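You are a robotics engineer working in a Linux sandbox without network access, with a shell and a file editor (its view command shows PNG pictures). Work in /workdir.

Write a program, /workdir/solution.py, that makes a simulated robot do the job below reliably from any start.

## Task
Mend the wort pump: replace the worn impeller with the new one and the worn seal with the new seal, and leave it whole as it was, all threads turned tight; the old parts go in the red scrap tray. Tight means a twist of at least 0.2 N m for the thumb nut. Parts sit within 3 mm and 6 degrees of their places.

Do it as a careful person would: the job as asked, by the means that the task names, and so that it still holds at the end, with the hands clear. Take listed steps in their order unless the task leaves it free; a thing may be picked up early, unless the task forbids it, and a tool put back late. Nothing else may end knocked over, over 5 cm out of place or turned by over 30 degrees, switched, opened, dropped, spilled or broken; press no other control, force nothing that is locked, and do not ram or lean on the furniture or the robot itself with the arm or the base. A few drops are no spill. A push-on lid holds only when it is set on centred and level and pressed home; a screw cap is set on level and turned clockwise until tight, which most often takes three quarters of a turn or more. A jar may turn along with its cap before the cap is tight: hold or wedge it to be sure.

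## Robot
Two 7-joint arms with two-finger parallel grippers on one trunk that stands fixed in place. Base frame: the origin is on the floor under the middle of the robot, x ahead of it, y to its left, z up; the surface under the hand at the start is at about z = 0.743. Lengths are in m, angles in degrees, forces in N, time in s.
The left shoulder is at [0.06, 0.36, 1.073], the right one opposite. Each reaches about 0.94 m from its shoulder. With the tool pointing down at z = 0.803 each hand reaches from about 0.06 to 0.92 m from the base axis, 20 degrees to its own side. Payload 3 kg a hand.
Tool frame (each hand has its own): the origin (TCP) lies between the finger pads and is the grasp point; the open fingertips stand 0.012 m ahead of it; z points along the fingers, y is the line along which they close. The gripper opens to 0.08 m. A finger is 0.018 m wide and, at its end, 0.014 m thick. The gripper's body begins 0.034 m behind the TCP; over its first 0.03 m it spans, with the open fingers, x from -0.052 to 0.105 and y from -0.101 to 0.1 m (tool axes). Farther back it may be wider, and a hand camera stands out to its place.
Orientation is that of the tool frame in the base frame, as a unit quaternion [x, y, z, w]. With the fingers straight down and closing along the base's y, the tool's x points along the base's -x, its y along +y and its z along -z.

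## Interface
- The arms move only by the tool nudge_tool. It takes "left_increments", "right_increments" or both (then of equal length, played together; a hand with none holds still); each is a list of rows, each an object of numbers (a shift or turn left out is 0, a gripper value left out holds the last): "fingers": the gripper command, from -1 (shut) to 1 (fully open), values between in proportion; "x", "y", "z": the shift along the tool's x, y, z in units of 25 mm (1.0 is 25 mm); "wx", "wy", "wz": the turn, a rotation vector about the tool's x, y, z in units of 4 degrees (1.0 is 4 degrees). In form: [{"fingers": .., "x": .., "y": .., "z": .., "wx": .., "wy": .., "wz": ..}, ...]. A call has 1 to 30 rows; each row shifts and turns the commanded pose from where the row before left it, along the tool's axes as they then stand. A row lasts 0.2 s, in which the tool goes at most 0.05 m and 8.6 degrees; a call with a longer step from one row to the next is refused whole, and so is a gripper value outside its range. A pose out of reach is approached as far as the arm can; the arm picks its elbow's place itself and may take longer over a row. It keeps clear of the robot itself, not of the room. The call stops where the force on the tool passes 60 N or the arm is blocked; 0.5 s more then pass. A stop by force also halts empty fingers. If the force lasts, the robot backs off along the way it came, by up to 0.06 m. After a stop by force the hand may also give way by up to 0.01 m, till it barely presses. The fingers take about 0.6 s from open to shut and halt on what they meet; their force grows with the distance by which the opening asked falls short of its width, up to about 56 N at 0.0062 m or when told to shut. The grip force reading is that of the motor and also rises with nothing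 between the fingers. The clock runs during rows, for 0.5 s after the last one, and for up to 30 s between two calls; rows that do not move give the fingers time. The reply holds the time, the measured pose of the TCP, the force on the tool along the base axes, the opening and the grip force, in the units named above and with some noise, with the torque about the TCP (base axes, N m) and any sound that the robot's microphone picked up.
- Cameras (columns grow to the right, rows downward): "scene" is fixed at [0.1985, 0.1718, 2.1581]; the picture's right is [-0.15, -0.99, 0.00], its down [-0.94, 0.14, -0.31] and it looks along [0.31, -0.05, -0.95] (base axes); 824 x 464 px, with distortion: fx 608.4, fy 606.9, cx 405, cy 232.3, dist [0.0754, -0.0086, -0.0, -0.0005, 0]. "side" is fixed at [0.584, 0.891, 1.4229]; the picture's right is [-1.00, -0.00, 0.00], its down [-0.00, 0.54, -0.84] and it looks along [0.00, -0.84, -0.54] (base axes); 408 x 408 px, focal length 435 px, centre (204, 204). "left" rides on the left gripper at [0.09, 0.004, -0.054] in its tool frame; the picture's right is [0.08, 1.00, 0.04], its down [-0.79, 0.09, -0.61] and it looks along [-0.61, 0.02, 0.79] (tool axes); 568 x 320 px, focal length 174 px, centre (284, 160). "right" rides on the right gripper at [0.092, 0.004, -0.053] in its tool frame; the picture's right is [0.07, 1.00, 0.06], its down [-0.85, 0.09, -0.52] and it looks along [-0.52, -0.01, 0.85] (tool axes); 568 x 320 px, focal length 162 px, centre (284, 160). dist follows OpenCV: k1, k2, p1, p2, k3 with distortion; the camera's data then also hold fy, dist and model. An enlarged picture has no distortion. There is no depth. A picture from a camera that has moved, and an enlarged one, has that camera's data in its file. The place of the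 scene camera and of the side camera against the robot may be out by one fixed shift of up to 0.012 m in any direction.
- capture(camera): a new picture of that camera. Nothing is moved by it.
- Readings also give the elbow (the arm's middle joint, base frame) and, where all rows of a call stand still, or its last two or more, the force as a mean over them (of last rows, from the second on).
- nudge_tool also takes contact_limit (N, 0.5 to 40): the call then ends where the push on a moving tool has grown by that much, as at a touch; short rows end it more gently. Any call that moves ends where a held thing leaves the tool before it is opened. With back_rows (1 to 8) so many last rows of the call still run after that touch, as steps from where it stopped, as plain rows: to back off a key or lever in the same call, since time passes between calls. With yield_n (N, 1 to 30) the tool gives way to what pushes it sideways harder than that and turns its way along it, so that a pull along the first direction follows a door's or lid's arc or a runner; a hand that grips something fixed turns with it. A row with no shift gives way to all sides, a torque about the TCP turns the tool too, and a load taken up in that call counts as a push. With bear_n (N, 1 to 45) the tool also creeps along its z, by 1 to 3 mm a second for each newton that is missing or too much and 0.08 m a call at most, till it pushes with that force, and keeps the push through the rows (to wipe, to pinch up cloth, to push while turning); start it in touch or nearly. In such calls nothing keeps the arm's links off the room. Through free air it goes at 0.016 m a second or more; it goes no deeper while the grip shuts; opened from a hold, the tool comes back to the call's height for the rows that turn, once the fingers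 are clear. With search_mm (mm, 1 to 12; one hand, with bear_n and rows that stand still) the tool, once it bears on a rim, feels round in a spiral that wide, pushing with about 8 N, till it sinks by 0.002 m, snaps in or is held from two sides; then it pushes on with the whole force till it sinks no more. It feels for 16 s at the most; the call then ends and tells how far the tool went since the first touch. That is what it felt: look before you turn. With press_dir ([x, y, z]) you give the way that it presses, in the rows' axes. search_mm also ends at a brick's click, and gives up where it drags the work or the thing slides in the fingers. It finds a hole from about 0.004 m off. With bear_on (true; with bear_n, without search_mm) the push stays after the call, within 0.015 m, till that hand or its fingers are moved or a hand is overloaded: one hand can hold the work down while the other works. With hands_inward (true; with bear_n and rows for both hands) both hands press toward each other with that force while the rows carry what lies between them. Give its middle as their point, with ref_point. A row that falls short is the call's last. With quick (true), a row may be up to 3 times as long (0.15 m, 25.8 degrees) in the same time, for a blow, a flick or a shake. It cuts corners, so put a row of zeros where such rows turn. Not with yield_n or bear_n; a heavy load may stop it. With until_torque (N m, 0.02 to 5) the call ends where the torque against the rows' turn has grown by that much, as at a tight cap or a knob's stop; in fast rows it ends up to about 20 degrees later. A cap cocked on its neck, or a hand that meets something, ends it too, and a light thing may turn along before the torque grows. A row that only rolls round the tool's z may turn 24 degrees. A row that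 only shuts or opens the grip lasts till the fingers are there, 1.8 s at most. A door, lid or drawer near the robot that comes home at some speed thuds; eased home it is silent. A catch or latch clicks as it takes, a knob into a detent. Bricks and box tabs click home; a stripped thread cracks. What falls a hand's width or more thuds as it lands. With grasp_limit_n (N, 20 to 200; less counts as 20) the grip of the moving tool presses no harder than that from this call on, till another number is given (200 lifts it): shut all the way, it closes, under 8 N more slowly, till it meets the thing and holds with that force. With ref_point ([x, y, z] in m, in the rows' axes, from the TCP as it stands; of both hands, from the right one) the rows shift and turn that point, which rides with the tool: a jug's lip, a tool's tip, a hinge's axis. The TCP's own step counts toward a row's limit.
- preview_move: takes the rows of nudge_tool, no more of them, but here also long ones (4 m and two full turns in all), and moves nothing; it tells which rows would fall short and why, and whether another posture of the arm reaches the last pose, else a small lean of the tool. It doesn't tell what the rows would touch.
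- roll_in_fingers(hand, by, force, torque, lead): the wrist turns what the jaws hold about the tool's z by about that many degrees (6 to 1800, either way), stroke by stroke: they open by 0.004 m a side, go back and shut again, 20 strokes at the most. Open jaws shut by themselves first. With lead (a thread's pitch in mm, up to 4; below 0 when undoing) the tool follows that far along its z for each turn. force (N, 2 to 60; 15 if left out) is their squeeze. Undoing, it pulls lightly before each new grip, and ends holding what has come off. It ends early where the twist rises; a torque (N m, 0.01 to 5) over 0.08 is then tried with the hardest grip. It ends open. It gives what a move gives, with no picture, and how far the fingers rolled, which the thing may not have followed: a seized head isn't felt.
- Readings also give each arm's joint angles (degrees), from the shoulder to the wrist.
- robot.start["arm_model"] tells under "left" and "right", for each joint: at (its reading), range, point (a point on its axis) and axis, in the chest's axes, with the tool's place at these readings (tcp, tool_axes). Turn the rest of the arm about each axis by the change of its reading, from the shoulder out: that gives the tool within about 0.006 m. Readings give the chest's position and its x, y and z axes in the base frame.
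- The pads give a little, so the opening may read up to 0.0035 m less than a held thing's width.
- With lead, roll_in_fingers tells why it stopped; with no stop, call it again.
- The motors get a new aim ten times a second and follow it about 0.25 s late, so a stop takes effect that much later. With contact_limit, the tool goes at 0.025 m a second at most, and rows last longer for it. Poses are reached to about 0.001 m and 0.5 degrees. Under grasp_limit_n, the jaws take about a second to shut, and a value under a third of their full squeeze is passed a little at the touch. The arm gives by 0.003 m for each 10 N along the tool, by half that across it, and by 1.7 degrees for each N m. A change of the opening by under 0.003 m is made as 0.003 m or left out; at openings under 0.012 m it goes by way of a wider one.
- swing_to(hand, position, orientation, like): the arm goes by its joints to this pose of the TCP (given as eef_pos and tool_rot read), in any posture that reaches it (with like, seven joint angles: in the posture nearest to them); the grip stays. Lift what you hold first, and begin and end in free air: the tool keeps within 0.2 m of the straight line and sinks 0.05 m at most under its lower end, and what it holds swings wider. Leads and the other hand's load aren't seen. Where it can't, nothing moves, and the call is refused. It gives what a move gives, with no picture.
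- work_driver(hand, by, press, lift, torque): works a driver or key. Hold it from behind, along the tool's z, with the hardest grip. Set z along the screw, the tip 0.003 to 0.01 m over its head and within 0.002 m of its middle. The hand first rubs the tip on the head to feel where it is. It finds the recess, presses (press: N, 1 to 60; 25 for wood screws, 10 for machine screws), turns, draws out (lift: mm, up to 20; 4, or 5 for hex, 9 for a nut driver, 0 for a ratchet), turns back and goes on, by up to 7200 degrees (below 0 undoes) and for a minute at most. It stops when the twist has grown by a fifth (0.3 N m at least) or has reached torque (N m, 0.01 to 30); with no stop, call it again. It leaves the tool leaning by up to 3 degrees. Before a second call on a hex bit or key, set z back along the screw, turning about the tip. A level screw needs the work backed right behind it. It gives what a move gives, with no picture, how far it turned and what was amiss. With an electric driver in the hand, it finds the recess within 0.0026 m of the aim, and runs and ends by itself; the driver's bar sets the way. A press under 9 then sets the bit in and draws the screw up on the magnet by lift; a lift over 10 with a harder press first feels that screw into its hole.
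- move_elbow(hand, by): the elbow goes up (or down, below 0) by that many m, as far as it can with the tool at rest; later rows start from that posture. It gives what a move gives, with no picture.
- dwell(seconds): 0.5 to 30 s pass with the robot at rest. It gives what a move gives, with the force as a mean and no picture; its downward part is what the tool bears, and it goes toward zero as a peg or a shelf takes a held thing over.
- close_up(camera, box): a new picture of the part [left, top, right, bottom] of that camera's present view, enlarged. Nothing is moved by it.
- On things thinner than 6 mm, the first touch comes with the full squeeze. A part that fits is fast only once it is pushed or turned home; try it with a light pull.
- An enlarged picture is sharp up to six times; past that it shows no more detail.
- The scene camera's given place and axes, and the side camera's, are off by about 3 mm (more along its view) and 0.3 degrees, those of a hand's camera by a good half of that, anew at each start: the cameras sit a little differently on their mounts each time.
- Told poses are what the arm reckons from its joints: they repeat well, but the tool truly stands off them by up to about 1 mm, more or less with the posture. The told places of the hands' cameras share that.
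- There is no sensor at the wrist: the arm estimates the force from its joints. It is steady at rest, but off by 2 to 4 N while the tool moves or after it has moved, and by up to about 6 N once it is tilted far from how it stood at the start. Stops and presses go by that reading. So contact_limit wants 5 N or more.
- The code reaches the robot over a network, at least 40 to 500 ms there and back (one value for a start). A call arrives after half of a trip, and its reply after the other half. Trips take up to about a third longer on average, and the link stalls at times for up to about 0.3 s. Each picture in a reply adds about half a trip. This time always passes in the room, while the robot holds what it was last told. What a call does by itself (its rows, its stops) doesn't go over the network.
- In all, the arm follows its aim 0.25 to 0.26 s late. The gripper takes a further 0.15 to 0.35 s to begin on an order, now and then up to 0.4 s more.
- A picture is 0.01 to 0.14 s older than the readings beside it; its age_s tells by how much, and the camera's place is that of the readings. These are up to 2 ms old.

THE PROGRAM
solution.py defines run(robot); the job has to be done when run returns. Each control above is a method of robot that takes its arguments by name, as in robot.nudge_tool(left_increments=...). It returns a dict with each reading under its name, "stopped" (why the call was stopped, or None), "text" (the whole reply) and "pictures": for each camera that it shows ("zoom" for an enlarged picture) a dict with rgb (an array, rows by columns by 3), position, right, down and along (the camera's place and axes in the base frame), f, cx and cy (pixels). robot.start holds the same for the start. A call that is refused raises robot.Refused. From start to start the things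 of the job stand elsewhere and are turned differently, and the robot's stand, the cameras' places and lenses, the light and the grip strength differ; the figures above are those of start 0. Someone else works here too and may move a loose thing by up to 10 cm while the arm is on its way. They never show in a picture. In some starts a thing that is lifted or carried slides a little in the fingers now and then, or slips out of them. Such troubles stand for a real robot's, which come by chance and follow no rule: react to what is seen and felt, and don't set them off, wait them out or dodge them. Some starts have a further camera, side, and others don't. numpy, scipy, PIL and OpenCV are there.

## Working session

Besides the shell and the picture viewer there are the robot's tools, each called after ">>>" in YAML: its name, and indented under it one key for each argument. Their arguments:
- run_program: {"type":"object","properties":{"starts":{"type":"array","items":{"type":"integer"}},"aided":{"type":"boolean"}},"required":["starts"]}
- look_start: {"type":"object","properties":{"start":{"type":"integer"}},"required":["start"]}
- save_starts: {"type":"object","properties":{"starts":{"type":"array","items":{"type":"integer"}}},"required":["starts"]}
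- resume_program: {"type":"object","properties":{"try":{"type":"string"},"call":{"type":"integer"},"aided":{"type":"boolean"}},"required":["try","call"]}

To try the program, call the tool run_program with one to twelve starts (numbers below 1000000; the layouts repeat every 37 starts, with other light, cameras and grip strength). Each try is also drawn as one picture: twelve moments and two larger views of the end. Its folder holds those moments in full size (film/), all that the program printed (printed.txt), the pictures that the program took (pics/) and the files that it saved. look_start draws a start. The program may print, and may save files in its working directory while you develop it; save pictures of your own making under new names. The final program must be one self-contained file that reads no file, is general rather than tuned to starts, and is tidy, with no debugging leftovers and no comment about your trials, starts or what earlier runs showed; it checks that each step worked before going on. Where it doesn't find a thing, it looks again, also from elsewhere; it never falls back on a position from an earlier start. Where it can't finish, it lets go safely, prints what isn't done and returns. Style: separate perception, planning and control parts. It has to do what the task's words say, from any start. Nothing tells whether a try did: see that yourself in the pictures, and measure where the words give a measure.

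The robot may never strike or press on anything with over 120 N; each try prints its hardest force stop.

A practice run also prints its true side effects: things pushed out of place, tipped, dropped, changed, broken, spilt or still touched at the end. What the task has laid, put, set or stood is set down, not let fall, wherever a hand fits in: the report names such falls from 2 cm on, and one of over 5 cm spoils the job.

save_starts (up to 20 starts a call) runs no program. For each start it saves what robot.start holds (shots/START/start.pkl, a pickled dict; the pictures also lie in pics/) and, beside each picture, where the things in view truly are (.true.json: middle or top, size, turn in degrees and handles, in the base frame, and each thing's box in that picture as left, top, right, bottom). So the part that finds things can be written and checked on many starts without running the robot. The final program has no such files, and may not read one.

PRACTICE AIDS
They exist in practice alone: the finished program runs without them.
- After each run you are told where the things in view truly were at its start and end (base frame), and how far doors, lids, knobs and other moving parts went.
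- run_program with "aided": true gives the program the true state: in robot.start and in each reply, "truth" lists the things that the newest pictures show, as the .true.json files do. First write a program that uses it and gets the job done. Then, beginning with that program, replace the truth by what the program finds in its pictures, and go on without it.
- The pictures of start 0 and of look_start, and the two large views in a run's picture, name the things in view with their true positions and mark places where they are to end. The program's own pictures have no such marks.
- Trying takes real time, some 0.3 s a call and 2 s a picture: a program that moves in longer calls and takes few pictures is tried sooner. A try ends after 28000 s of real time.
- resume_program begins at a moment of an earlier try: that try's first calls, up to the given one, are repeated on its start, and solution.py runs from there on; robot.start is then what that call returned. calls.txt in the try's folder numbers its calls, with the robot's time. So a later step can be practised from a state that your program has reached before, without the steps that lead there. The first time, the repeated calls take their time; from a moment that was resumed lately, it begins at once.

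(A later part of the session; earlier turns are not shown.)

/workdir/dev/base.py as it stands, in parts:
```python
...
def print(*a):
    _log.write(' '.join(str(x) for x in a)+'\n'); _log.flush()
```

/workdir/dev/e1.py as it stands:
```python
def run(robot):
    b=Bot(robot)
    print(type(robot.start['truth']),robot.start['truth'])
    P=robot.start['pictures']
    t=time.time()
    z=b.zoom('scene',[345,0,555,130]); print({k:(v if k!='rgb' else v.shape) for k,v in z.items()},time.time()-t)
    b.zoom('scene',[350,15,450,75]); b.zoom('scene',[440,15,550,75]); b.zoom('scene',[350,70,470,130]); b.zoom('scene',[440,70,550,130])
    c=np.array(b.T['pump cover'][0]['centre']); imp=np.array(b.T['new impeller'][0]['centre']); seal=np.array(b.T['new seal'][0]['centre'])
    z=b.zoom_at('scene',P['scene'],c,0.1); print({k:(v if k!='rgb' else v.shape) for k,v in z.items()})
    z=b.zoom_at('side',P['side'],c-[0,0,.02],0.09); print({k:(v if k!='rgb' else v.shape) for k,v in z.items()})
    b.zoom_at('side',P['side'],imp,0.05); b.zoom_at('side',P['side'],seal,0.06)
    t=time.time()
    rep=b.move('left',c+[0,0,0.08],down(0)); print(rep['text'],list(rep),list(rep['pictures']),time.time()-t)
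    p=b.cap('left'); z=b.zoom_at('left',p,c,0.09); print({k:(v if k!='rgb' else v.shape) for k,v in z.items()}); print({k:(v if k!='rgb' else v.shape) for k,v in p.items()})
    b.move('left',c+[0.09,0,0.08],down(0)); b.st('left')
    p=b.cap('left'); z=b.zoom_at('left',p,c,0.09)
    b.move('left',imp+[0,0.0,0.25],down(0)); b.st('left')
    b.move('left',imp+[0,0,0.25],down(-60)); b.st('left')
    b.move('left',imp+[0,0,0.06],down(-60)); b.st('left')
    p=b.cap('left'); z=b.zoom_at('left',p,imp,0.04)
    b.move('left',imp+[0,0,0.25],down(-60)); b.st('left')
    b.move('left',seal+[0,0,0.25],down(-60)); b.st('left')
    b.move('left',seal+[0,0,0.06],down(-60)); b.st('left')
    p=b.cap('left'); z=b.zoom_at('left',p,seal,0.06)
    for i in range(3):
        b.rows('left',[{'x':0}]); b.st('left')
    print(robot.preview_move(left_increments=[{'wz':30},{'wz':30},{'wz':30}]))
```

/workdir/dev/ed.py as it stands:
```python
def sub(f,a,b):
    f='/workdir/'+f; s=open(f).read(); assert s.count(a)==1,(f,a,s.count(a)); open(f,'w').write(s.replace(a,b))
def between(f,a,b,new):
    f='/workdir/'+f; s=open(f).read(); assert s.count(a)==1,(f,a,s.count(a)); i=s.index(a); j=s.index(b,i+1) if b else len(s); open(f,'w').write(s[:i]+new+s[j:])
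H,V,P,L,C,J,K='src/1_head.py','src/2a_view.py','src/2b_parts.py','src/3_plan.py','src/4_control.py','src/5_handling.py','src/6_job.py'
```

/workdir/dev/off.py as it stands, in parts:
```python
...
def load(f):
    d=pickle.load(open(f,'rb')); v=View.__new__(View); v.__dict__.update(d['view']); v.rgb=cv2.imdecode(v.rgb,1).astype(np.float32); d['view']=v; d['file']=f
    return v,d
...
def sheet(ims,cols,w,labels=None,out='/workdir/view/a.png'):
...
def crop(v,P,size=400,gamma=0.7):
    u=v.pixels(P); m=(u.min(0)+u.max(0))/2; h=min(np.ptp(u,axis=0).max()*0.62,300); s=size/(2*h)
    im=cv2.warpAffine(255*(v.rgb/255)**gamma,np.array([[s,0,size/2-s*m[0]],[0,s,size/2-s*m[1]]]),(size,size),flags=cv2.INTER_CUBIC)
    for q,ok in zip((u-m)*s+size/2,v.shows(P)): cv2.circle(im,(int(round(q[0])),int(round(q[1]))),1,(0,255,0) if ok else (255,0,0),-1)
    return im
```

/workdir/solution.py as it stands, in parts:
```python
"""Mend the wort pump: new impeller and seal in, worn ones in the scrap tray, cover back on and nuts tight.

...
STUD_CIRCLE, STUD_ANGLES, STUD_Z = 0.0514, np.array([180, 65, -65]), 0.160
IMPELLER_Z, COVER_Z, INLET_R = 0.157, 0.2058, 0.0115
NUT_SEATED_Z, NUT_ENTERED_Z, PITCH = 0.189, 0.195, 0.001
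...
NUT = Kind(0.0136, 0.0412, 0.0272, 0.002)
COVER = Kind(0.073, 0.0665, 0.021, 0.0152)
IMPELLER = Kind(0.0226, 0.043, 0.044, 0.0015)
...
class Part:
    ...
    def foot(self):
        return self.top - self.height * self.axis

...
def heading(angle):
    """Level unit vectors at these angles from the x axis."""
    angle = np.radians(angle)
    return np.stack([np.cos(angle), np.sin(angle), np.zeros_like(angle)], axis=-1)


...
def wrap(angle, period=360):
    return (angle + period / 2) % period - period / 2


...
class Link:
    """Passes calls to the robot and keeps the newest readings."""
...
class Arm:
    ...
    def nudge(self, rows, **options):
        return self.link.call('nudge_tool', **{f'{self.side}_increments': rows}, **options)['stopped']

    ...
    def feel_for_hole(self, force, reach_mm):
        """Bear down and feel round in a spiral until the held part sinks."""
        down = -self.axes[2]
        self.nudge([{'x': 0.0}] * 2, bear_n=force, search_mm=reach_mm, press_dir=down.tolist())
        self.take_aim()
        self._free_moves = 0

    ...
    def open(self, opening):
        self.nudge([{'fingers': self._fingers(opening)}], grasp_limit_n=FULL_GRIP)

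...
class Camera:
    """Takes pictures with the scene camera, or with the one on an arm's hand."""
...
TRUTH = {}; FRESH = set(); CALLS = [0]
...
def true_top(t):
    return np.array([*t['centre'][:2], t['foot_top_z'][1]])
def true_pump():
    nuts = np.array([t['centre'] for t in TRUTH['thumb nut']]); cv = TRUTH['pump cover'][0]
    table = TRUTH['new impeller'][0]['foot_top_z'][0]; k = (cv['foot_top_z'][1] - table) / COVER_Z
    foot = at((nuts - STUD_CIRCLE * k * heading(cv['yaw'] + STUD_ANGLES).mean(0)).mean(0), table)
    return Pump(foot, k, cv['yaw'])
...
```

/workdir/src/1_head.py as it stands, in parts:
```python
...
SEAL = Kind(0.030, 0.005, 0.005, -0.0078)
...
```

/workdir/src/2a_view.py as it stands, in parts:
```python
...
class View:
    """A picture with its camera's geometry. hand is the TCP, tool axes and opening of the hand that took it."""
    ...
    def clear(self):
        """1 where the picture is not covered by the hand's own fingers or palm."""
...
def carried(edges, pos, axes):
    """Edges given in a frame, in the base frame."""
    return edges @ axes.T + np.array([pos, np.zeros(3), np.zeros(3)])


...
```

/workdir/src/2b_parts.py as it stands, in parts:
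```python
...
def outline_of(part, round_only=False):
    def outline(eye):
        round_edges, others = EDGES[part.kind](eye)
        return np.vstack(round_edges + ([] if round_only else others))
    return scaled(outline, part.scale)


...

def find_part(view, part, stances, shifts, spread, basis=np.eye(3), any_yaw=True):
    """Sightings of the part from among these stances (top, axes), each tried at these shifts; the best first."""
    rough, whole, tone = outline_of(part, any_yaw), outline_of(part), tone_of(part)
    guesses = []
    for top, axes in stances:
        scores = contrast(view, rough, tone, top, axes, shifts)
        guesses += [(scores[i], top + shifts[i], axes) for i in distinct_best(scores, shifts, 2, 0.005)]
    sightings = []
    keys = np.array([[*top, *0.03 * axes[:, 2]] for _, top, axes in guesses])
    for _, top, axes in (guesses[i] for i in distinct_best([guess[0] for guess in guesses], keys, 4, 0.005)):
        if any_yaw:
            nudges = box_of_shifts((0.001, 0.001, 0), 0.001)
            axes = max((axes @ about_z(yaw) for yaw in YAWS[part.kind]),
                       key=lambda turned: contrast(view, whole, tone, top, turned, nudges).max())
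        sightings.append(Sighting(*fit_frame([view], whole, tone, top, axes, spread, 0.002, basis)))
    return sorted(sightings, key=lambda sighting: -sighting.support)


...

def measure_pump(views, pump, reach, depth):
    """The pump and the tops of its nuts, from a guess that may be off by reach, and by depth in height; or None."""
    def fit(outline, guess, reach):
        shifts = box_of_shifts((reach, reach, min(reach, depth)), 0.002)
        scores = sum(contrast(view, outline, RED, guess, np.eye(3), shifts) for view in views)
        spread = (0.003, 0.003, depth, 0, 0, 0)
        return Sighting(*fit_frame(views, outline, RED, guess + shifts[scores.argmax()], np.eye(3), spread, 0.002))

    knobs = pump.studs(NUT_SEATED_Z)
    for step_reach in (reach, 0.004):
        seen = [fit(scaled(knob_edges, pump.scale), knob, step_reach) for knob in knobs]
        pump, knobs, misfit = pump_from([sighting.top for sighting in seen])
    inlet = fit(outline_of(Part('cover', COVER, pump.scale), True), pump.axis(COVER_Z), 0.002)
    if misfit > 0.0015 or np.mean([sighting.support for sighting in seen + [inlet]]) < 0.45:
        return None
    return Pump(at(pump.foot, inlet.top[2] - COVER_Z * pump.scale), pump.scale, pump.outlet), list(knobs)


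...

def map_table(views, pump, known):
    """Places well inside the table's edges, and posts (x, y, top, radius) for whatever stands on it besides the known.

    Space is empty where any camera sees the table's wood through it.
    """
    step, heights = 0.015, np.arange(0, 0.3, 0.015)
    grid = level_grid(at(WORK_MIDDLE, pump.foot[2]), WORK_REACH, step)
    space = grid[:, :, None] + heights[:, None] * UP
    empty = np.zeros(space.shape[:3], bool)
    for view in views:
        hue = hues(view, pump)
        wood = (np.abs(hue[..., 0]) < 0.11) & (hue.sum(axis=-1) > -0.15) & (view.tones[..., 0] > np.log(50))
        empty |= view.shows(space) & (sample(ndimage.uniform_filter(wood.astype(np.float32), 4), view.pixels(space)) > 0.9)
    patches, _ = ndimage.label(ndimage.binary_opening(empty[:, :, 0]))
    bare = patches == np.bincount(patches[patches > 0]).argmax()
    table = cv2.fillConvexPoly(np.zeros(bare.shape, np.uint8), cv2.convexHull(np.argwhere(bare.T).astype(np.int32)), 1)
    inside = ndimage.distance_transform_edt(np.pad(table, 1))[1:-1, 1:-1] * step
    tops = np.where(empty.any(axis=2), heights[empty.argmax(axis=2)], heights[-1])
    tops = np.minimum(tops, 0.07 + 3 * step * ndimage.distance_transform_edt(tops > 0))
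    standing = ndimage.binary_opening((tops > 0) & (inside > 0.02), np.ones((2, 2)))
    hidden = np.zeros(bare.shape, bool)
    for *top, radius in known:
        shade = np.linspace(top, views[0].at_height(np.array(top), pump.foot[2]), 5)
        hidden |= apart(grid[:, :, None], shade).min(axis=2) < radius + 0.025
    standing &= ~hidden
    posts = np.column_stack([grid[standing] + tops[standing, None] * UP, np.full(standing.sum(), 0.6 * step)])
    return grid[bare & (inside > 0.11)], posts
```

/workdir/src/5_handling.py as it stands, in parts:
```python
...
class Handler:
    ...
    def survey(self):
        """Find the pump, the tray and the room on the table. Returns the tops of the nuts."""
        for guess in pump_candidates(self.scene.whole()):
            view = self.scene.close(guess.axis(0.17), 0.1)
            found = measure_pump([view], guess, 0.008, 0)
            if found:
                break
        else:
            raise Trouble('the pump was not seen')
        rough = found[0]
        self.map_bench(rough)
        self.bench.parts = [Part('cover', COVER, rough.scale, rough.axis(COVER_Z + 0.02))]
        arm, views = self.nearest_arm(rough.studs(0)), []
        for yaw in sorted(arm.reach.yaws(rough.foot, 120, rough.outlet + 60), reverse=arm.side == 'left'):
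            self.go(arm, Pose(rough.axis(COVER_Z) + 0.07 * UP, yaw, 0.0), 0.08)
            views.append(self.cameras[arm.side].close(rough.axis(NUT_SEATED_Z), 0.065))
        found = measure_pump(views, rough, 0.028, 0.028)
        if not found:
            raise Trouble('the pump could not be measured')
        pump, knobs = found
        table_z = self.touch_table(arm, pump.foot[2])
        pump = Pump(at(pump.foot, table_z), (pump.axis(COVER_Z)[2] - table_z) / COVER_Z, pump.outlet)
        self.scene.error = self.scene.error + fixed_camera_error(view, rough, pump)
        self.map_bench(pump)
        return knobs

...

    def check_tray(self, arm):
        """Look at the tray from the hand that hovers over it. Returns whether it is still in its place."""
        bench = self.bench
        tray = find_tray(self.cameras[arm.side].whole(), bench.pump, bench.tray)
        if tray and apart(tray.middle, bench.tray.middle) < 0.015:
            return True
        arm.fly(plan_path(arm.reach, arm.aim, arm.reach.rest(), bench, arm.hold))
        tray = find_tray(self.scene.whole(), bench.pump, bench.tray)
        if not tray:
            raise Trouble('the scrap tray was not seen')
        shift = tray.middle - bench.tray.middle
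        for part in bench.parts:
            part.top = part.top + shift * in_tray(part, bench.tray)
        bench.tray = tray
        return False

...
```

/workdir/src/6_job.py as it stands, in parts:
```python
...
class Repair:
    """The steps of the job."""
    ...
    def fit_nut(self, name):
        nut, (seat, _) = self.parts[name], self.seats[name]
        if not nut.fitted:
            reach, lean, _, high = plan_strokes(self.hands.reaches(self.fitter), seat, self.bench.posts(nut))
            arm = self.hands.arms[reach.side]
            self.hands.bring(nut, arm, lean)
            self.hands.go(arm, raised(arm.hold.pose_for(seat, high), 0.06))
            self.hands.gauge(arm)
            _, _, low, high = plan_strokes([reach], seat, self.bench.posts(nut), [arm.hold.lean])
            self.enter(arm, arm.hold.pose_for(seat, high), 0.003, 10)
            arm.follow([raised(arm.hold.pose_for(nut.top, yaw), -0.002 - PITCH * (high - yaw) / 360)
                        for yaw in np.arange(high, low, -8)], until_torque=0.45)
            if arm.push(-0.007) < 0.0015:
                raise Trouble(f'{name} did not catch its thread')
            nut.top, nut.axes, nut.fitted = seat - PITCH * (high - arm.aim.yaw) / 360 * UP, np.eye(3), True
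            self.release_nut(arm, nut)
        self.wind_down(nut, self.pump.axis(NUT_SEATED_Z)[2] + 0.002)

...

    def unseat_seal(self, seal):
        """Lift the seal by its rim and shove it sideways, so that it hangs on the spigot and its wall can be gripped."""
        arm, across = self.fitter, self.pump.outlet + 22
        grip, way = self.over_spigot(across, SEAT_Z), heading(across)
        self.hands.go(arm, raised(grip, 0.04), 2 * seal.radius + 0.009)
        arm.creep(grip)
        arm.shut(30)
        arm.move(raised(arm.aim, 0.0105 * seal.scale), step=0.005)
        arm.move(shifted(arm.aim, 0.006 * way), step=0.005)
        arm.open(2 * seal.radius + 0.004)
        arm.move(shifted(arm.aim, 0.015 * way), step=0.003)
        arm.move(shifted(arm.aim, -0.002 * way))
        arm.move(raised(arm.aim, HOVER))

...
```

```bash
cd /workdir && df -h . | tail -1 && du -sh runs shots && head -12 runs/032_start0/calls.txt && ls runs/032_start0/pics | head -20 && cat > dev/harness.py <<'E'

# ---- development only
import pickle, traceback, time, copy, os, sys
np.set_printoptions(suppress=True, precision=4, linewidth=200)
_log = open('log.txt', 'w'); TRUTH = {}; FRESH = set(); CALLS = [0]; CLOCK = [0]; REP = [None]; DEPTH = [0]; AGE = {}
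def log(*a):
    _log.write('%4d %4.0f ' % (CALLS[0], CLOCK[0]) + ' ' * DEPTH[0] + ' '.join(str(x) for x in a) + '\n'); _log.flush()
mm = lambda v: (np.asarray(v, float) * 1000).round(1)
def tname(part): return 'thumb nut' if part.kind == NUT else 'pump cover' if part.kind == COVER else part.name
def tmid(t):
    c = np.array(t.get('centre', t.get('top')))
    if t['name'] == 'pump cover' and t['tilt'] < 10: c = c - 0.0063 * heading(t['yaw'])
    return c
def true_of(part):
    ts = TRUTH.get(tname(part))
    if not ts or part.top is None: return None
    return min(ts, key=lambda t: np.linalg.norm(tmid(t) - part.middle))
def vs(part):
    t = true_of(part)
    if part.top is None: return part.name + ' nowhere'
    s = f'{part.name} {part.middle} tilt {part.tilt:.0f}'
    if t is None: return s
    dy = wrap(part.yaw - t['yaw'] - 23, 60) if part.kind == IMPELLER else wrap(part.yaw - t['yaw']) if part.kind == COVER else 0
    return s + f'/{t["tilt"]} ERR {mm(part.middle - tmid(t))} dyaw {dy:.1f}' + ('' if tname(part) in FRESH else ' (stale)')
INHAND = {}
def note(rep):
    tr = rep.get('truth')
    if not tr: return
    if isinstance(tr, dict): tr = tr.get('things', [])
    new = {}
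    for t in tr: new.setdefault(t['name'], []).append(t)
    arms = list(REP[0].hands.arms.values()) if REP[0] else []
    for n, ts in new.items():
        if n in TRUTH and len(ts) <= len(TRUTH[n]):
            for t in ts:
                o = min(TRUTH[n], key=lambda o: np.linalg.norm(tmid(o) - tmid(t)))
                if np.linalg.norm(tmid(o) - tmid(t)) > 0.006 and all(np.linalg.norm(a.pos - tmid(t)) > 0.05 for a in arms): log('!MOVED', n, tmid(o), '->', tmid(t), o['yaw'], t['yaw'], t.get('tilt'))
    TRUTH.update(new); FRESH.clear(); FRESH.update(new)
    for a in arms:
        if a.hold and tname(a.hold.part) in FRESH:
            t = min(TRUTH[tname(a.hold.part)], key=lambda t: np.linalg.norm(tmid(t) - a.pos)); loc = (tmid(t) - a.pos) @ a.axes
            if np.linalg.norm(loc) < 0.06:
                if a.side in INHAND and (np.linalg.norm(loc - INHAND[a.side][0]) > 0.0022 or abs(t['tilt'] - INHAND[a.side][1]) > 2): log('!SLID', t['name'], mm(INHAND[a.side][0]), mm(loc), 'tilt', INHAND[a.side][1], t['tilt']); del INHAND[a.side]
                INHAND.setdefault(a.side, (loc, t['tilt']))
        elif not a.hold: INHAND.pop(a.side, None)
_call = Link.call; _raw = open('raw.txt', 'w')
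def call(self, name, **k):
    CALLS[0] += 1; rep = _call(self, name, **k); CLOCK[0] = self.readings['clock']; note(rep)
    side = 'left' if 'left_increments' in k else 'right'; r = self.readings
    if name == 'nudge_tool':
        rows = k[side + '_increments']
        _raw.write(f"{CALLS[0]} {side[0]} n={len(rows)} dz={sum(q.get('z', 0) for q in rows) * 25:.1f} wz={sum(q.get('wz', 0) for q in rows) * 4:.0f} f={rows[0].get('fingers', '')!s:.5} {[v for n, v in k.items() if 'incr' not in n]} p={r[side + '_eef_pos']} F={r[side + '_ft_force']} T={r[side + '_torque'][2]} w={r[side + '_width']} {(rep['stopped'] or '')[:60]}\n"); _raw.flush()
    for l in rep.get('text', '').split('\n'):
        if 'sound' in l.lower() or 'heard' in l.lower() or 'search_mm' in k and ('felt' in l or 'search' in l): log('TEXT', l[:250])
    return rep
Link.call = call
_cview = Camera._view
def cview(self, picture):
    v = _cview(self, picture); v.call = CALLS[0]; v.cam = self.name; return v
Camera._view = cview
def plain(x):
    if isinstance(x, View):
        d = {k: v for k, v in x.__dict__.items() if k in ('place', 'axes', 'focal', 'centre', 'dist', 'hand', 'call', 'cam')}; d['shape'] = x.rgb.shape; return ('@View', d)
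    if isinstance(x, tuple) and hasattr(x, '_fields'): return ('@' + type(x).__name__, [plain(v) for v in x])
    if isinstance(x, (Part, Pump, Bench, Hold, Reach)): return ('@' + type(x).__name__, plain(x.__dict__))
    if isinstance(x, dict): return {k: plain(v) for k, v in x.items()}
    if isinstance(x, (list, tuple)): return type(x)(plain(v) for v in x)
    return x
def record(fn):
    f = globals()[fn]
    def g(*a, **k):
        args = plain(a); t0 = time.process_time(); out = f(*a, **k)
        with open('rec.pkl', 'ab') as h: pickle.dump(dict(fn=fn, args=args, out=plain(out), truth=copy.deepcopy(TRUTH), fresh=set(FRESH), call=CALLS[0]), h)
        if isinstance(out, list) and out and isinstance(out[0], Sighting): log('.', fn, [round(float(s.support), 2) for s in out], '%.1fs' % (time.process_time() - t0))
        return out
    globals()[fn] = g
for fn in [n for n in list(globals()) if n.startswith('find_') and n != 'find_part'] + ['measure_pump', 'map_table']: record(fn)
def trace(cls, name):
    f = getattr(cls, name)
    def g(self, *a, **k):
        part = next((x for x in a if isinstance(x, Part)), None) or next((x.hold.part for x in a if isinstance(x, Arm) and x.hold), None)
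        arm = next((x for x in a if isinstance(x, Arm)), None); before = part and part.top; DEPTH[0] += 1
        try: out = f(self, *a, **k)
        finally: DEPTH[0] -= 1
        arm = out if isinstance(out, Arm) else arm
        log(name, out if isinstance(out, (bool, np.bool_, float)) else '', f'{arm.side[0]} y{arm.aim.yaw:.0f} l{arm.aim.lean:.0f} w{arm.width * 1000:.1f}' if arm else '', vs(part) if part else '', 'moved %s' % mm(part.top - before) if name in ('sight', 'gauge') and before is not None else '')
        return out
    setattr(cls, name, g)
for n in ('sight', 'search', 'gauge', 'grasp', 'check_tray', 'touch_table'):
    if hasattr(Handler, n): trace(Handler, n)
for n in ('enter', 'wind_down', 'unseat_seal'):
    if hasattr(Repair, n): trace(Repair, n)
class Pk(pickle.Pickler):
    def persistent_id(self, o):
        if isinstance(o, Link): return 'link'
        if isinstance(o, type) and globals().get(o.__name__) is o: return 'g:' + o.__name__
        if isinstance(o, Kind): return 'g:' + next(n for n in ('NUT', 'COVER', 'IMPELLER', 'SEAL') if globals()[n] == o)
        if isinstance(o, np.ndarray) and o.ndim > 1 and o.size > 100000: return 'z:' + repr(o.shape)
def save_state(rep):
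    with open('state_%d.pkl' % CALLS[0], 'wb') as h: Pk(h).dump(rep.__dict__)
def load_state(path, link):
    class Un(pickle.Unpickler):
        def persistent_load(self, i): return link if i == 'link' else globals()[i[2:]] if i[0] == 'g' else np.zeros(eval(i[2:]), np.float32)
    return Un(open(path, 'rb')).load()
_steps = Repair.steps; RESUME = None; UNTIL = None; HOOK = {}
def steps(self):
    REP[0] = self; link = self.hands.scene.link; note(link.robot.start)
    if RESUME:
        self.__dict__.update(load_state('/workdir/runs/%s/state_%d.pkl' % RESUME[:2], link)); CALLS[0] = RESUME[1]
    def wrap_step(title, f):
        def g(*a):
            DEPTH[0] = 0; log('=====', title); save_state(self)
            try:
                if title in HOOK: HOOK[title](self)
                f(*a)
            except Trouble as t: log('TROUBLE', t); raise
            except Exception: log('CRASH', traceback.format_exc()); raise
            if title.startswith('survey') and TRUTH:
                log('pump', self.pump.foot, round(self.pump.scale, 4), round(self.pump.outlet, 1), 'table err', mm(self.pump.foot[2] - TRUTH['new impeller'][0]['foot_top_z'][0]), 'fitter', self.fitter.side, 'clutter', len(self.bench.clutter))
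                for p in self.bench.parts: log('  ', vs(p))
        return g
    out = [(t, wrap_step(t, f), *a) for t, f, *a in _steps(self)]; titles = [s[0] for s in out]
    return out[titles.index(RESUME[2]) if RESUME else 0:titles.index(UNTIL) + 1 if UNTIL else None]
Repair.steps = steps
E
cat > dev/mk.sh <<'E'
cd /workdir; cat src/*.py dev/harness.py > solution.py; [ -n "$1" ] && printf '%s\n' "$1" >> solution.py; python3 -m py_compile solution.py; python3 -m pyflakes solution.py 2>/dev/null | head
E
sh dev/mk.sh
```

```text
/dev/vda        252G  2.3G   79G   3% /
435M	runs
316M	shots
1 2.8 s nudge_tool
2 2.9 s close_up
3 4.7 s nudge_tool
4 4.8 s close_up
5 9.2 s nudge_tool
6 9.3 s close_up
7 11.1 s nudge_tool
8 11.2 s close_up
9 11.3 s capture
10 11.4 s close_up
11 11.6 s close_up
12 11.7 s close_up
000_left.json
000_left.png
000_right.json
000_right.png
000_scene.json
000_scene.png
000_side.json
000_side.png
002_zoom.json
002_zoom.png
004_zoom.json
004_zoom.png
007_zoom.json
007_zoom.png
009_zoom.json
009_zoom.png
010_scene.json
010_scene.png
011_zoom.json
011_zoom.png
```

>>> run_program:
  starts: [0,1,2,3,5,7]
  aided: true

```text
start 0: the program ran to its end; ended at 119 s after 62 calls; force stops 1, the hardest at 94 N; side effects: pump nut is still touched; pump nut was turned back after it was tightened; picture: runs/033_start0/film.png
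truly, at the start (base frame, m): new impeller middle [0.571, 0.304, 0.766], turned 157.0 degrees; new seal middle [0.792, 0.355, 0.761], turned -165.0 degrees; pump cover middle [0.68, 0.163, 0.924], turned -89.0 degrees; thumb nut middle [0.729, 0.147, 0.92], turned 138.0 degrees; thumb nut middle [0.679, 0.223, 0.92], turned -109.0 degrees; thumb nut middle [0.632, 0.145, 0.92], turned 109.0 degrees; worn seal middle [0.68, 0.169, 0.887], turned -89.0 degrees; scrap tray top [0.69, -0.105, 0.748], turned -106.0 degrees
truly, at the end (base frame, m): new impeller middle [0.571, 0.304, 0.766], turned 157.0 degrees; new seal middle [0.792, 0.355, 0.761], turned -165.0 degrees; pump cover middle [0.68, 0.163, 0.924], turned -89.0 degrees; thumb nut middle [0.729, 0.147, 0.92], turned 138.0 degrees; thumb nut middle [0.679, 0.223, 0.925], turned 160.0 degrees; thumb nut middle [0.632, 0.145, 0.92], turned 109.0 degrees; worn seal middle [0.68, 0.169, 0.887], turned -89.0 degrees; scrap tray top [0.69, -0.105, 0.748], turned -106.0 degrees; seal rest middle [0.791, 0.354, 0.751], turned -69.0 degrees; red scrap tray middle [0.69, -0.105, 0.76], turned -106.0 degrees; leaflet middle [1.006, -0.051, 0.882], turned -99.0 degrees
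Gave up, as the left hand was stopped on its way: stopped in row 2 (left hand): the force on the tool passed its limit at 94 N (the readings are from after the stop); the commanded pose is now the measured one. Not done: take nut 1 off, take nut 2 off, take nut 3 off, take the cover off, scrap the worn impeller, scrap the worn seal, fit the new impeller, fit the new seal, put the cover on, put nut 1 on, put nut 2 on, put nut 3 on, tighten the nuts, draw the hands back

start 1: the program ran to its end; ended at 118 s after 66 calls; force stops 0; side effects: pump nut was turned back after it was tightened; picture: runs/033_start1/film.png
truly, at the start (base frame, m): new impeller middle [0.561, 0.274, 0.758], turned -103.0 degrees; new seal middle [0.65, 0.441, 0.758], turned 137.0 degrees; pump cover middle [0.638, 0.159, 0.898], turned -92.0 degrees; thumb nut middle [0.681, 0.143, 0.894], turned -92.0 degrees; thumb nut middle [0.64, 0.212, 0.894], turned -92.0 degrees; thumb nut middle [0.594, 0.146, 0.894], turned -92.0 degrees; scrap tray top [0.618, -0.066, 0.742], turned -91.0 degrees; seal rest middle [0.649, 0.444, 0.747], turned -133.0 degrees
truly, at the end (base frame, m): new impeller middle [0.561, 0.274, 0.758], turned -103.0 degrees; new seal middle [0.65, 0.441, 0.758], turned 137.0 degrees; pump cover middle [0.638, 0.159, 0.898], turned -92.0 degrees; thumb nut middle [0.681, 0.143, 0.894], turned -92.0 degrees; thumb nut middle [0.64, 0.212, 0.898], turned -170.0 degrees; thumb nut middle [0.594, 0.146, 0.894], turned -92.0 degrees; worn impeller middle [0.638, 0.164, 0.864], turned -92.0 degrees; worn seal middle [0.638, 0.164, 0.865], turned -92.0 degrees; scrap tray top [0.618, -0.066, 0.742], turned -91.0 degrees; leaflet middle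 [0.898, 0.101, 0.875], turned -84.0 degrees; seal rest middle [0.649, 0.444, 0.747], turned -133.0 degrees; red scrap tray middle [0.618, -0.066, 0.754], turned -91.0 degrees
Gave up, as the nut 1 slipped out of the fingers. Not done: take nut 1 off, take nut 2 off, take nut 3 off, take the cover off, scrap the worn impeller, scrap the worn seal, fit the new impeller, fit the new seal, put the cover on, put nut 1 on, put nut 2 on, put nut 3 on, tighten the nuts, draw the hands back

start 2: the program ran to its end; ended at 135 s after 73 calls; force stops 0; side effects: pump nut was turned back after it was tightened; picture: runs/033_start2/film.png
truly, at the start (base frame, m): new impeller middle [0.586, 0.45, 0.759], turned -157.0 degrees; new seal middle [0.72, 0.415, 0.757], turned -4.0 degrees; pump cover middle [0.673, 0.241, 0.899], turned -84.0 degrees; thumb nut middle [0.718, 0.23, 0.895], turned -84.0 degrees; thumb nut middle [0.668, 0.294, 0.895], turned -84.0 degrees; thumb nut middle [0.632, 0.222, 0.895], turned -84.0 degrees; scrap tray top [0.787, -0.171, 0.743], turned -66.0 degrees
truly, at the end (base frame, m): new impeller middle [0.586, 0.45, 0.759], turned -157.0 degrees; new seal middle [0.72, 0.415, 0.757], turned -4.0 degrees; pump cover middle [0.673, 0.241, 0.899], turned -84.0 degrees; thumb nut middle [0.718, 0.23, 0.895], turned -84.0 degrees; thumb nut middle [0.668, 0.294, 0.9], turned 105.0 degrees; thumb nut middle [0.632, 0.222, 0.895], turned -84.0 degrees; worn seal middle [0.673, 0.246, 0.866], turned -84.0 degrees; scrap tray top [0.787, -0.171, 0.743], turned -66.0 degrees; seal rest middle [0.719, 0.416, 0.747], turned -92.0 degrees; leaflet middle [0.946, 0.229, 0.88], turned -85.0 degrees
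Gave up, as the nut 1 slipped out of the fingers. Not done: take nut 1 off, take nut 2 off, take nut 3 off, take the cover off, scrap the worn impeller, scrap the worn seal, fit the new impeller, fit the new seal, put the cover on, put nut 1 on, put nut 2 on, put nut 3 on, tighten the nuts, draw the hands back

start 3: the program ran to its end; ended at 127 s after 66 calls; force stops 0; side effects: pump nut was turned back after it was tightened; picture: runs/033_start3/film.png
truly, at the start (base frame, m): new impeller middle [0.599, 0.396, 0.756], turned 146.0 degrees; new seal middle [0.711, 0.476, 0.752], turned -1.0 degrees; pump cover middle [0.619, 0.258, 0.91], turned -87.0 degrees; thumb nut middle [0.668, 0.244, 0.905], turned -87.0 degrees; thumb nut middle [0.616, 0.316, 0.905], turned -87.0 degrees; thumb nut middle [0.573, 0.238, 0.906], turned -106.0 degrees; worn impeller middle [0.619, 0.263, 0.872], turned -87.0 degrees; scrap tray top [0.665, -0.026, 0.738], turned -98.0 degrees
truly, at the end (base frame, m): new impeller middle [0.599, 0.396, 0.756], turned 146.0 degrees; new seal middle [0.711, 0.476, 0.752], turned -1.0 degrees; pump cover middle [0.619, 0.257, 0.91], turned -87.0 degrees; thumb nut middle [0.668, 0.244, 0.905], turned -87.0 degrees; thumb nut middle [0.616, 0.316, 0.91], turned 170.0 degrees; thumb nut middle [0.573, 0.238, 0.906], turned -106.0 degrees; worn impeller middle [0.619, 0.263, 0.872], turned -87.0 degrees; worn seal middle [0.619, 0.263, 0.873], turned -87.0 degrees; scrap tray top [0.665, -0.026, 0.738], turned -98.0 degrees; seal rest middle [0.711, 0.476, 0.741], turned -73.0 degrees; leaflet middle [0.985, 0.162, 0.874], turned -87.0 degrees; red scrap tray middle [0.665, -0.026, 0.749], turned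 -98.0 degrees
Gave up, as the nut 1 slipped out of the fingers. Not done: take nut 1 off, take nut 2 off, take nut 3 off, take the cover off, scrap the worn impeller, scrap the worn seal, fit the new impeller, fit the new seal, put the cover on, put nut 1 on, put nut 2 on, put nut 3 on, tighten the nuts, draw the hands back

start 5: the program ran to its end; ended at 64 s after 42 calls; force stops 0; side effects: none; picture: runs/033_start5/film.png
truly, at the start (base frame, m): new impeller middle [0.617, 0.228, 0.764], turned -118.0 degrees; new seal middle [0.778, 0.384, 0.762], turned 174.0 degrees; pump cover middle [0.738, 0.169, 0.908], turned -81.0 degrees; thumb nut middle [0.785, 0.161, 0.904], turned -81.0 degrees; thumb nut middle [0.729, 0.223, 0.904], turned -81.0 degrees; thumb nut middle [0.697, 0.147, 0.905], turned 171.0 degrees; worn seal middle [0.737, 0.174, 0.874], turned -81.0 degrees; scrap tray top [0.738, -0.207, 0.747], turned -70.0 degrees
truly, at the end (base frame, m): new impeller middle [0.617, 0.228, 0.764], turned -118.0 degrees; new seal middle [0.778, 0.384, 0.762], turned 174.0 degrees; pump cover middle [0.738, 0.169, 0.908], turned -81.0 degrees; thumb nut middle [0.785, 0.161, 0.904], turned -81.0 degrees; thumb nut middle [0.729, 0.223, 0.904], turned -81.0 degrees; thumb nut middle [0.697, 0.147, 0.905], turned 171.0 degrees; scrap tray top [0.738, -0.207, 0.747], turned -70.0 degrees
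Gave up, as the new seal was not found. Not done: survey the table, take nut 1 off, take nut 2 off, take nut 3 off, take the cover off, scrap the worn impeller, scrap the worn seal, fit the new impeller, fit the new seal, put the cover on, put nut 1 on, put nut 2 on, put nut 3 on, tighten the nuts, draw the hands back

start 7: the program ran to its end; ended at 112 s after 56 calls; force stops 1, the hardest at 72 N; side effects: pump nut is still touched; picture: runs/033_start7/film.png
truly, at the start (base frame, m): new impeller middle [0.692, 0.468, 0.769], turned -141.0 degrees; new seal middle [0.807, 0.518, 0.765], turned -174.0 degrees; pump cover middle [0.672, 0.318, 0.924], turned -75.0 degrees; thumb nut middle [0.723, 0.314, 0.92], turned -75.0 degrees; thumb nut middle [0.657, 0.375, 0.921], turned 12.0 degrees; thumb nut middle [0.63, 0.29, 0.92], turned -75.0 degrees; worn impeller middle [0.671, 0.324, 0.886], turned -75.0 degrees; worn seal middle [0.671, 0.324, 0.887], turned -75.0 degrees; scrap tray top [0.661, 0.004, 0.75], turned -27.0 degrees
truly, at the end (base frame, m): new impeller middle [0.692, 0.468, 0.769], turned -141.0 degrees; new seal middle [0.807, 0.518, 0.765], turned -174.0 degrees; pump cover middle [0.672, 0.318, 0.924], turned -75.0 degrees; thumb nut middle [0.723, 0.314, 0.92], turned -75.0 degrees; thumb nut middle [0.657, 0.375, 0.925], turned -2.0 degrees; thumb nut middle [0.63, 0.29, 0.92], turned -75.0 degrees; worn impeller middle [0.671, 0.324, 0.886], turned -75.0 degrees; worn seal middle [0.671, 0.324, 0.887], turned -75.0 degrees; scrap tray top [0.661, 0.004, 0.75], turned -27.0 degrees; seal rest middle [0.805, 0.517, 0.754], turned -79.0 degrees; leaflet middle [1.006, 0.213, 0.872], turned -72.0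 degrees; red scrap tray middle [0.661, 0.004, 0.761], turned -27.0 degrees
Gave up, as the left hand was stopped on its way: stopped in row 2 (left hand): the force on the tool passed its limit at 72 N (the readings are from after the stop); the commanded pose is now the measured one. Not done: take nut 1 off, take nut 2 off, take nut 3 off, take the cover off, scrap the worn impeller, scrap the worn seal, fit the new impeller, fit the new seal, put the cover on, put nut 1 on, put nut 2 on, put nut 3 on, tighten the nuts, draw the hands back
```

```bash
cd /workdir && cut -c1-170 runs/033_start0/log.txt; tail -16 runs/033_start0/raw.txt | cut -c1-180; tail -9 runs/033_start1/raw.txt | cut -c1-180; cut -c1-150 runs/033_start5/log.txt; grep -h "table err" runs/033*/log.txt
```

```text
   0    0 ===== survey the table
  14   30 touch_table 0.7434 l y-32 l0 w20.5  
  17   35  . find_upright [0.95, 0.22, 0.19, 0.13] 0.8s
  17   35 search   new impeller [0.5722 0.3032 0.7661] tilt 0/0 ERR [ 1.2 -0.8  0.1] dyaw -0.8 
  18   35  . find_upright [0.92, 0.9, 0.14, 0.1] 0.9s
  18   35 search   new seal [0.8005 0.3561 0.746 ] tilt 0/0 ERR [  8.5   1.1 -15. ] dyaw 0.0 
  18   35 pump [0.68   0.1685 0.7434] 1.0476 -89.1 table err 0.4 fitter left clutter 664
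  18   35    nut 1 [0.6791 0.2222 0.9205] tilt 0/0 ERR [ 0.1 -0.8  0.5] dyaw 0.0
  18   35    nut 2 [0.729  0.1466 0.9202] tilt 0/0 ERR [-0.  -0.4  0.2] dyaw 0.0
  18   35    nut 3 [0.6318 0.1451 0.9202] tilt 0/0 ERR [-0.2  0.1  0.2] dyaw 0.0
  18   35    cover [0.68   0.1685 0.9242] tilt 0/0 ERR [ 0.1 -0.8  0.2] dyaw -0.1
  18   35    worn impeller [0.68   0.1685 0.8852] tilt 0/0 ERR [ 0.  -0.5  0.2] dyaw -23.1 (stale)
  18   35    worn seal [0.68   0.1685 0.8867] tilt 0/0 ERR [ 0.  -0.5 -0.3] dyaw 0.0
  18   35    new impeller [0.5722 0.3032 0.7661] tilt 0/0 ERR [ 1.2 -0.8  0.1] dyaw -0.8
  18   35    new seal [0.7937 0.354  0.762 ] tilt 0/0 ERR [ 1.7 -1.   1. ] dyaw 0.0
  18   35 ===== take nut 1 off
  62  119 TROUBLE the left hand was stopped on its way: stopped in row 2 (left hand): the force on the tool passed its limit at 94 N (the readings are from after the stop
47 l n=1 dz=0.0 wz=0 f=-0.11 [200] p=[0.679, 0.2225, 0.945] F=[-0.3, 1.8, 1.4] T=0.01 w=0.0353 
48 l n=1 dz=-1.1 wz=0 f= [] p=[0.6791, 0.2225, 0.95] F=[-0.3, -0.1, 0.8] T=0.12 w=0.0353 
49 l n=14 dz=0.0 wz=285 f= [] p=[0.6785, 0.223, 0.9506] F=[-0.1, 1.5, 0.4] T=0.1 w=0.0353 
50 l n=1 dz=5.1 wz=0 f= [] p=[0.679, 0.2222, 0.9451] F=[-0.1, 0.9, 1.9] T=0.17 w=0.0353 
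51 l n=1 dz=0.0 wz=0 f=-1.0 [200] p=[0.6791, 0.2224, 0.9451] F=[0.1, 1.1, 1.6] T=0.13 w=0.027 
52 l n=14 dz=-0.8 wz=-285 f= [] p=[0.6791, 0.2227, 0.9461] F=[-0.4, 1.8, -1.1] T=0.15 w=0.027 
53 l n=2 dz=-4.0 wz=0 f= [] p=[0.6791, 0.2227, 0.9461] F=[0.4, 2.0, -9.6] T=0.15 w=0.027 
54 l n=1 dz=0.0 wz=0 f=-0.11 [200] p=[0.6791, 0.2227, 0.9461] F=[-0.3, 1.8, 1.5] T=0.13 w=0.035 
55 l n=1 dz=-1.1 wz=0 f= [] p=[0.6791, 0.2226, 0.9515] F=[-0.7, 1.9, 0.4] T=0.07 w=0.035 
56 l n=14 dz=0.0 wz=285 f= [] p=[0.6791, 0.2225, 0.9522] F=[0.1, 1.1, 1.1] T=0.02 w=0.035 
57 l n=1 dz=5.1 wz=0 f= [] p=[0.6791, 0.2227, 0.9468] F=[0.5, 1.0, 1.5] T=0.34 w=0.035 
58 l n=1 dz=0.0 wz=0 f=-1.0 [200] p=[0.679, 0.2226, 0.9467] F=[0.7, 1.1, 1.4] T=0.33 w=0.0266 
59 l n=14 dz=-0.8 wz=-285 f= [] p=[0.6791, 0.2229, 0.9473] F=[-1.9, 1.1, 1.2] T=0.18 w=0.0266 
60 l n=2 dz=-4.0 wz=0 f= [] p=[0.6791, 0.2229, 0.9474] F=[-0.2, 0.4, -9.5] T=0.18 w=0.0266 
61 l n=4 dz=-12.0 wz=0 f= [] p=[0.679, 0.2229, 0.9474] F=[6.1, -0.2, -37.0] T=0.17 w=0.0266 
62 l n=14 dz=116.3 wz=30 f= [] p=[0.6791, 0.2228, 0.9485] F=[8.6, 1.3, -5.3] T=0.03 w=0.0266 stopped in row 2 (left hand): the force on the tool passed i
58 l n=1 dz=0.0 wz=0 f=-0.19 [200] p=[0.6404, 0.2121, 0.9177] F=[0.5, -0.5, 1.0] T=0.17 w=0.0326 
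59 l n=1 dz=-0.9 wz=0 f= [] p=[0.64, 0.2122, 0.9226] F=[1.6, 0.0, 0.8] T=-0.08 w=0.0326 
60 l n=14 dz=0.0 wz=285 f= [] p=[0.6401, 0.2128, 0.9232] F=[1.0, 1.3, 1.7] T=0.19 w=0.0326 
61 l n=1 dz=4.9 wz=0 f= [] p=[0.6404, 0.2126, 0.9182] F=[0.0, 0.2, 1.9] T=0.02 w=0.0326 
62 l n=1 dz=0.0 wz=0 f=-1.0 [200] p=[0.6403, 0.2121, 0.9183] F=[-0.7, -1.5, 1.8] T=0.02 w=0.0239 
63 l n=14 dz=-0.8 wz=-285 f= [] p=[0.6403, 0.2122, 0.919] F=[-1.0, -1.3, -1.5] T=0.06 w=0.0239 
64 l n=2 dz=-4.0 wz=0 f= [] p=[0.6403, 0.2122, 0.919] F=[2.2, -2.9, -10.3] T=0.08 w=0.0239 
65 l n=4 dz=-12.0 wz=0 f= [] p=[0.6402, 0.2122, 0.9191] F=[12.2, -4.2, -37.5] T=0.06 w=0.0239 
66 l n=13 dz=97.6 wz=30 f= [] p=[0.6254, 0.204, 0.9783] F=[1.1, -1.3, 0.1] T=0.12 w=0.0 stopped in row 3 (left hand): the held thing left the tool; 
   0    0 ===== survey the table
  14   34 touch_table 0.7432 l y-29 l0 w19.8  
  17   39  . find_upright [0.93, 0.26, 0.18, 0.17] 0.6s
  17   39 search   new impeller [0.6176 0.2275 0.7639] tilt 0/0 ERR [ 0.6 -0.5 -0.1] dyaw -0.5 
  18   39  . find_upright [0.13, 0.12, 0.09, 0.09] 0.6s
  19   39  . find_upright [0.15, 0.1, 0.1, 0.09] 0.5s
  20   39  . find_upright [0.13, 0.08, 0.07, 0.02] 0.5s
  21   39  . find_upright [0.37, 0.21, 0.19, 0.15] 0.6s
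  22   39  . find_upright [0.42, 0.42, 0.07, 0.07] 1.0s
  23   39  . find_upright [0.09, 0.07, 0.05, 0.04] 0.5s
  24   39  . find_upright [0.23, 0.22, 0.1, 0.04] 0.5s
  25   39  . find_upright [0.07, 0.06, 0.0, 0.0] 0.4s
  26   39  . find_upright [0.17, 0.11, 0.07, 0.06] 0.6s
  27   39  . find_upright [0.22, 0.17, 0.16, 0.14] 0.6s
  28   39  . find_upright [0.11, 0.11, 0.09, 0.09] 0.5s
  29   39  . find_upright [0.06, 0.06, 0.06, 0.05] 0.4s
  30   39  . find_upright [0.07, 0.07, 0.06, 0.06] 0.5s
  31   39  . find_upright [0.17, 0.17, 0.13, 0.11] 0.6s
  32   39  . find_upright [0.23, 0.19, 0.18, 0.14] 0.4s
  33   39  . find_upright [0.08, 0.08, 0.08, 0.06] 0.4s
  34   39  . find_upright [0.11, 0.1, 0.09, 0.07] 0.5s
  35   39  . find_upright [0.05, 0.05, 0.05, 0.05] 0.4s
  36   39  . find_upright [0.11, 0.1, 0.07, 0.06] 0.5s
  37   39  . find_upright [0.12, 0.09, 0.08, 0.06] 0.5s
  38   39  . find_upright [0.14, 0.11, 0.09, 0.07] 0.5s
  39   39  . find_upright [0.09, 0.08] 0.1s
  40   39  . find_upright [0.15, 0.13, 0.12, 0.12] 0.4s
  41   39  . find_upright [0.05, 0.05, 0.05, 0.04] 0.4s
  42   39  . find_upright [0.08, 0.06, 0.05, 0.05] 0.3s
  42   39 TROUBLE the new seal was not found
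  18   35 pump [0.68   0.1685 0.7434] 1.0476 -89.1 table err 0.4 fitter left clutter 664
  22   34 pump [0.6383 0.1644 0.7383] 0.928 -92.3 table err 0.3 fitter left clutter 766
  22   34 pump [0.6728 0.2461 0.7395] 0.9278 -84.0 table err 0.5 fitter left clutter 786
  22   36 pump [0.6189 0.2633 0.7339] 1.0175 -86.6 table err 0.9 fitter left clutter 578
  19   38 pump [0.6705 0.3249 0.7459] 1.0273 -74.7 table err -0.1 fitter left clutter 463
```

```bash
cd /workdir && cat >> dev/off.py <<'E'
def unplain(x,run):
    if isinstance(x,tuple) and len(x)==2 and isinstance(x[0],str) and x[0].startswith('@'):
        c=globals()[x[0][1:]]
        if c is View:
            v=View.__new__(View); v.__dict__.update(x[1]); n=v.call
            fs=[f'{run}/pics/000_{v.cam}.png'] if n==0 else glob.glob(f'{run}/pics/{n:03d}_*.png')
            v.file=fs[0]; v.rgb=cv2.imread(fs[0])[:,:,::-1].astype(np.float32); return v
        if issubclass(c,tuple):
            o=c(*[unplain(v,run) for v in x[1]])
            return min((NUT,COVER,IMPELLER,SEAL),key=lambda k:abs(k.radius-o.radius)) if c is Kind else o
        o=c.__new__(c); o.__dict__.update(unplain(x[1],run)); return o
    if isinstance(x,dict): return {k:unplain(v,run) for k,v in x.items()}
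    if isinstance(x,(list,tuple)): return type(x)(unplain(v,run) for v in x)
    return x
def recs(pat,fn=None,test=None):
    for run in sorted(glob.glob(f'/workdir/runs/{pat}')):
        if not os.path.exists(run+'/rec.pkl'): continue
        with open(run+'/rec.pkl','rb') as h:
            while True:
                try: r=pickle.load(h)
                except EOFError: break
                r['run']=run; r['name']=next((a[1]['name'] for a in r['args'] if isinstance(a,tuple) and isinstance(a[0],str) and a[0]=='@Part'),None); r['id']=run.split('/')[-1].replace('_start','s')+'/%d'%r['call']
                if (fn is None or r['fn'] in fn) and (test is None or test(r)):
                    r['args']=unplain(r['args'],run); r['out']=unplain(r['out'],run); yield r
def tname(part): return 'thumb nut' if part.kind == NUT else 'pump cover' if part.kind == COVER else part.name
def tmid(t):
    c=np.array(t.get('centre',t.get('top')))
    return c-0.0063*heading(t['yaw']) if t['name']=='pump cover' and t['tilt']<10 else c
def serr(r,part,s):
    m=s.top-part.height/2*s.axes[:,2]; ts=r['truth'].get(tname(part))
    if not ts: return np.zeros(3)*np.nan,None
    t=min(ts,key=lambda t:np.linalg.norm(tmid(t)-m)); return ((m-tmid(t))*1000).round(1),t
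def show(v,part,s,size=300):
    return crop(v,carried(outline_of(part)((v.place-s.top)@s.axes),s.top,s.axes)[:,0],size)
E
ls runs/033_start5/pics | grep png | tr '\n' ' '; sed -n 14,24p runs/033_start5/calls.txt
```

```text
000_left.png 000_right.png 000_scene.png 000_side.png 002_zoom.png 005_zoom.png 006_scene.png 007_zoom.png 008_scene.png 011_zoom.png 013_zoom.png 022_scene.png 023_zoom.png 024_zoom.png 025_zoom.png 026_zoom.png 027_zoom.png 028_zoom.png 030_zoom.png 031_zoom.png 032_zoom.png 033_zoom.png 034_zoom.png 036_zoom.png 037_zoom.png 038_zoom.png 039_zoom.png 040_zoom.png 041_zoom.png 043_zoom.png 044_zoom.png 045_zoom.png 046_zoom.png 047_zoom.png 048_zoom.png 050_zoom.png 051_zoom.png 052_zoom.png 14 34.2 s nudge_tool
15 39.2 s nudge_tool
16 39.5 s capture
17 40.2 s close_up
18 41.3 s close_up
19 42.3 s close_up
20 43.2 s close_up
21 44.2 s close_up
22 45.2 s close_up
23 46.6 s close_up
24 47.5 s close_up
```

```bash
cd /workdir && python3 - <<'E'
exec(open('dev/ed.py').read())
sub('dev/off.py',"else glob.glob(f'{run}/pics/{n:03d}_*.png')","else [picmap(run)[n]]")
sub('dev/off.py',"def unplain(",'''import functools
@functools.lru_cache(None)
def picmap(run):
    cs=[int(l.split()[0]) for l in open(run+'/calls.txt') if 'capture' in l or 'close_up' in l]
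    fs=sorted([f for f in glob.glob(run+'/pics/*.png') if '/000_' not in f.split('pics')[1]],key=lambda f:int(os.path.basename(f).split('_')[0]))
    return dict(zip(cs[::-1],fs[::-1]))
def unplain(''')
exec(open('dev/off.py').read())
ims=[];Ls=[]
for r in recs('033_start5',['find_upright'],lambda r:r['call'] in (18,21,22)):
    v,part,top,reach=r['args']; print(r['call'],top,[(serr(r,part,s)[0],s.support) for s in r['out'][:2]])
    ims+=[v.rgb,show(v,part,r['out'][0])]
sheet(ims,2,600)
E
```

```text
18 [0.7373 0.1737 0.748 ] [(array([ -66.1, -258.2,  -16.4]), np.float64(0.13170562414377443)), (array([ -15.3, -216.6,  -16.4]), np.float64(0.11838813132087005))]
21 [0.9973 0.1737 0.748 ] [(array([ 391.6, -117.7,  -16.4]), np.float64(0.36688607936600476)), (array([ 277.9, -306.9,  -16.4]), np.float64(0.20741148788173894))]
22 [0.7373 0.4337 0.748 ] [(array([  5.6,   8.8, -16.4]), np.float64(0.42035398230088494)), (array([  5.5,   8.8, -16.4]), np.float64(0.415929203539823))]
```

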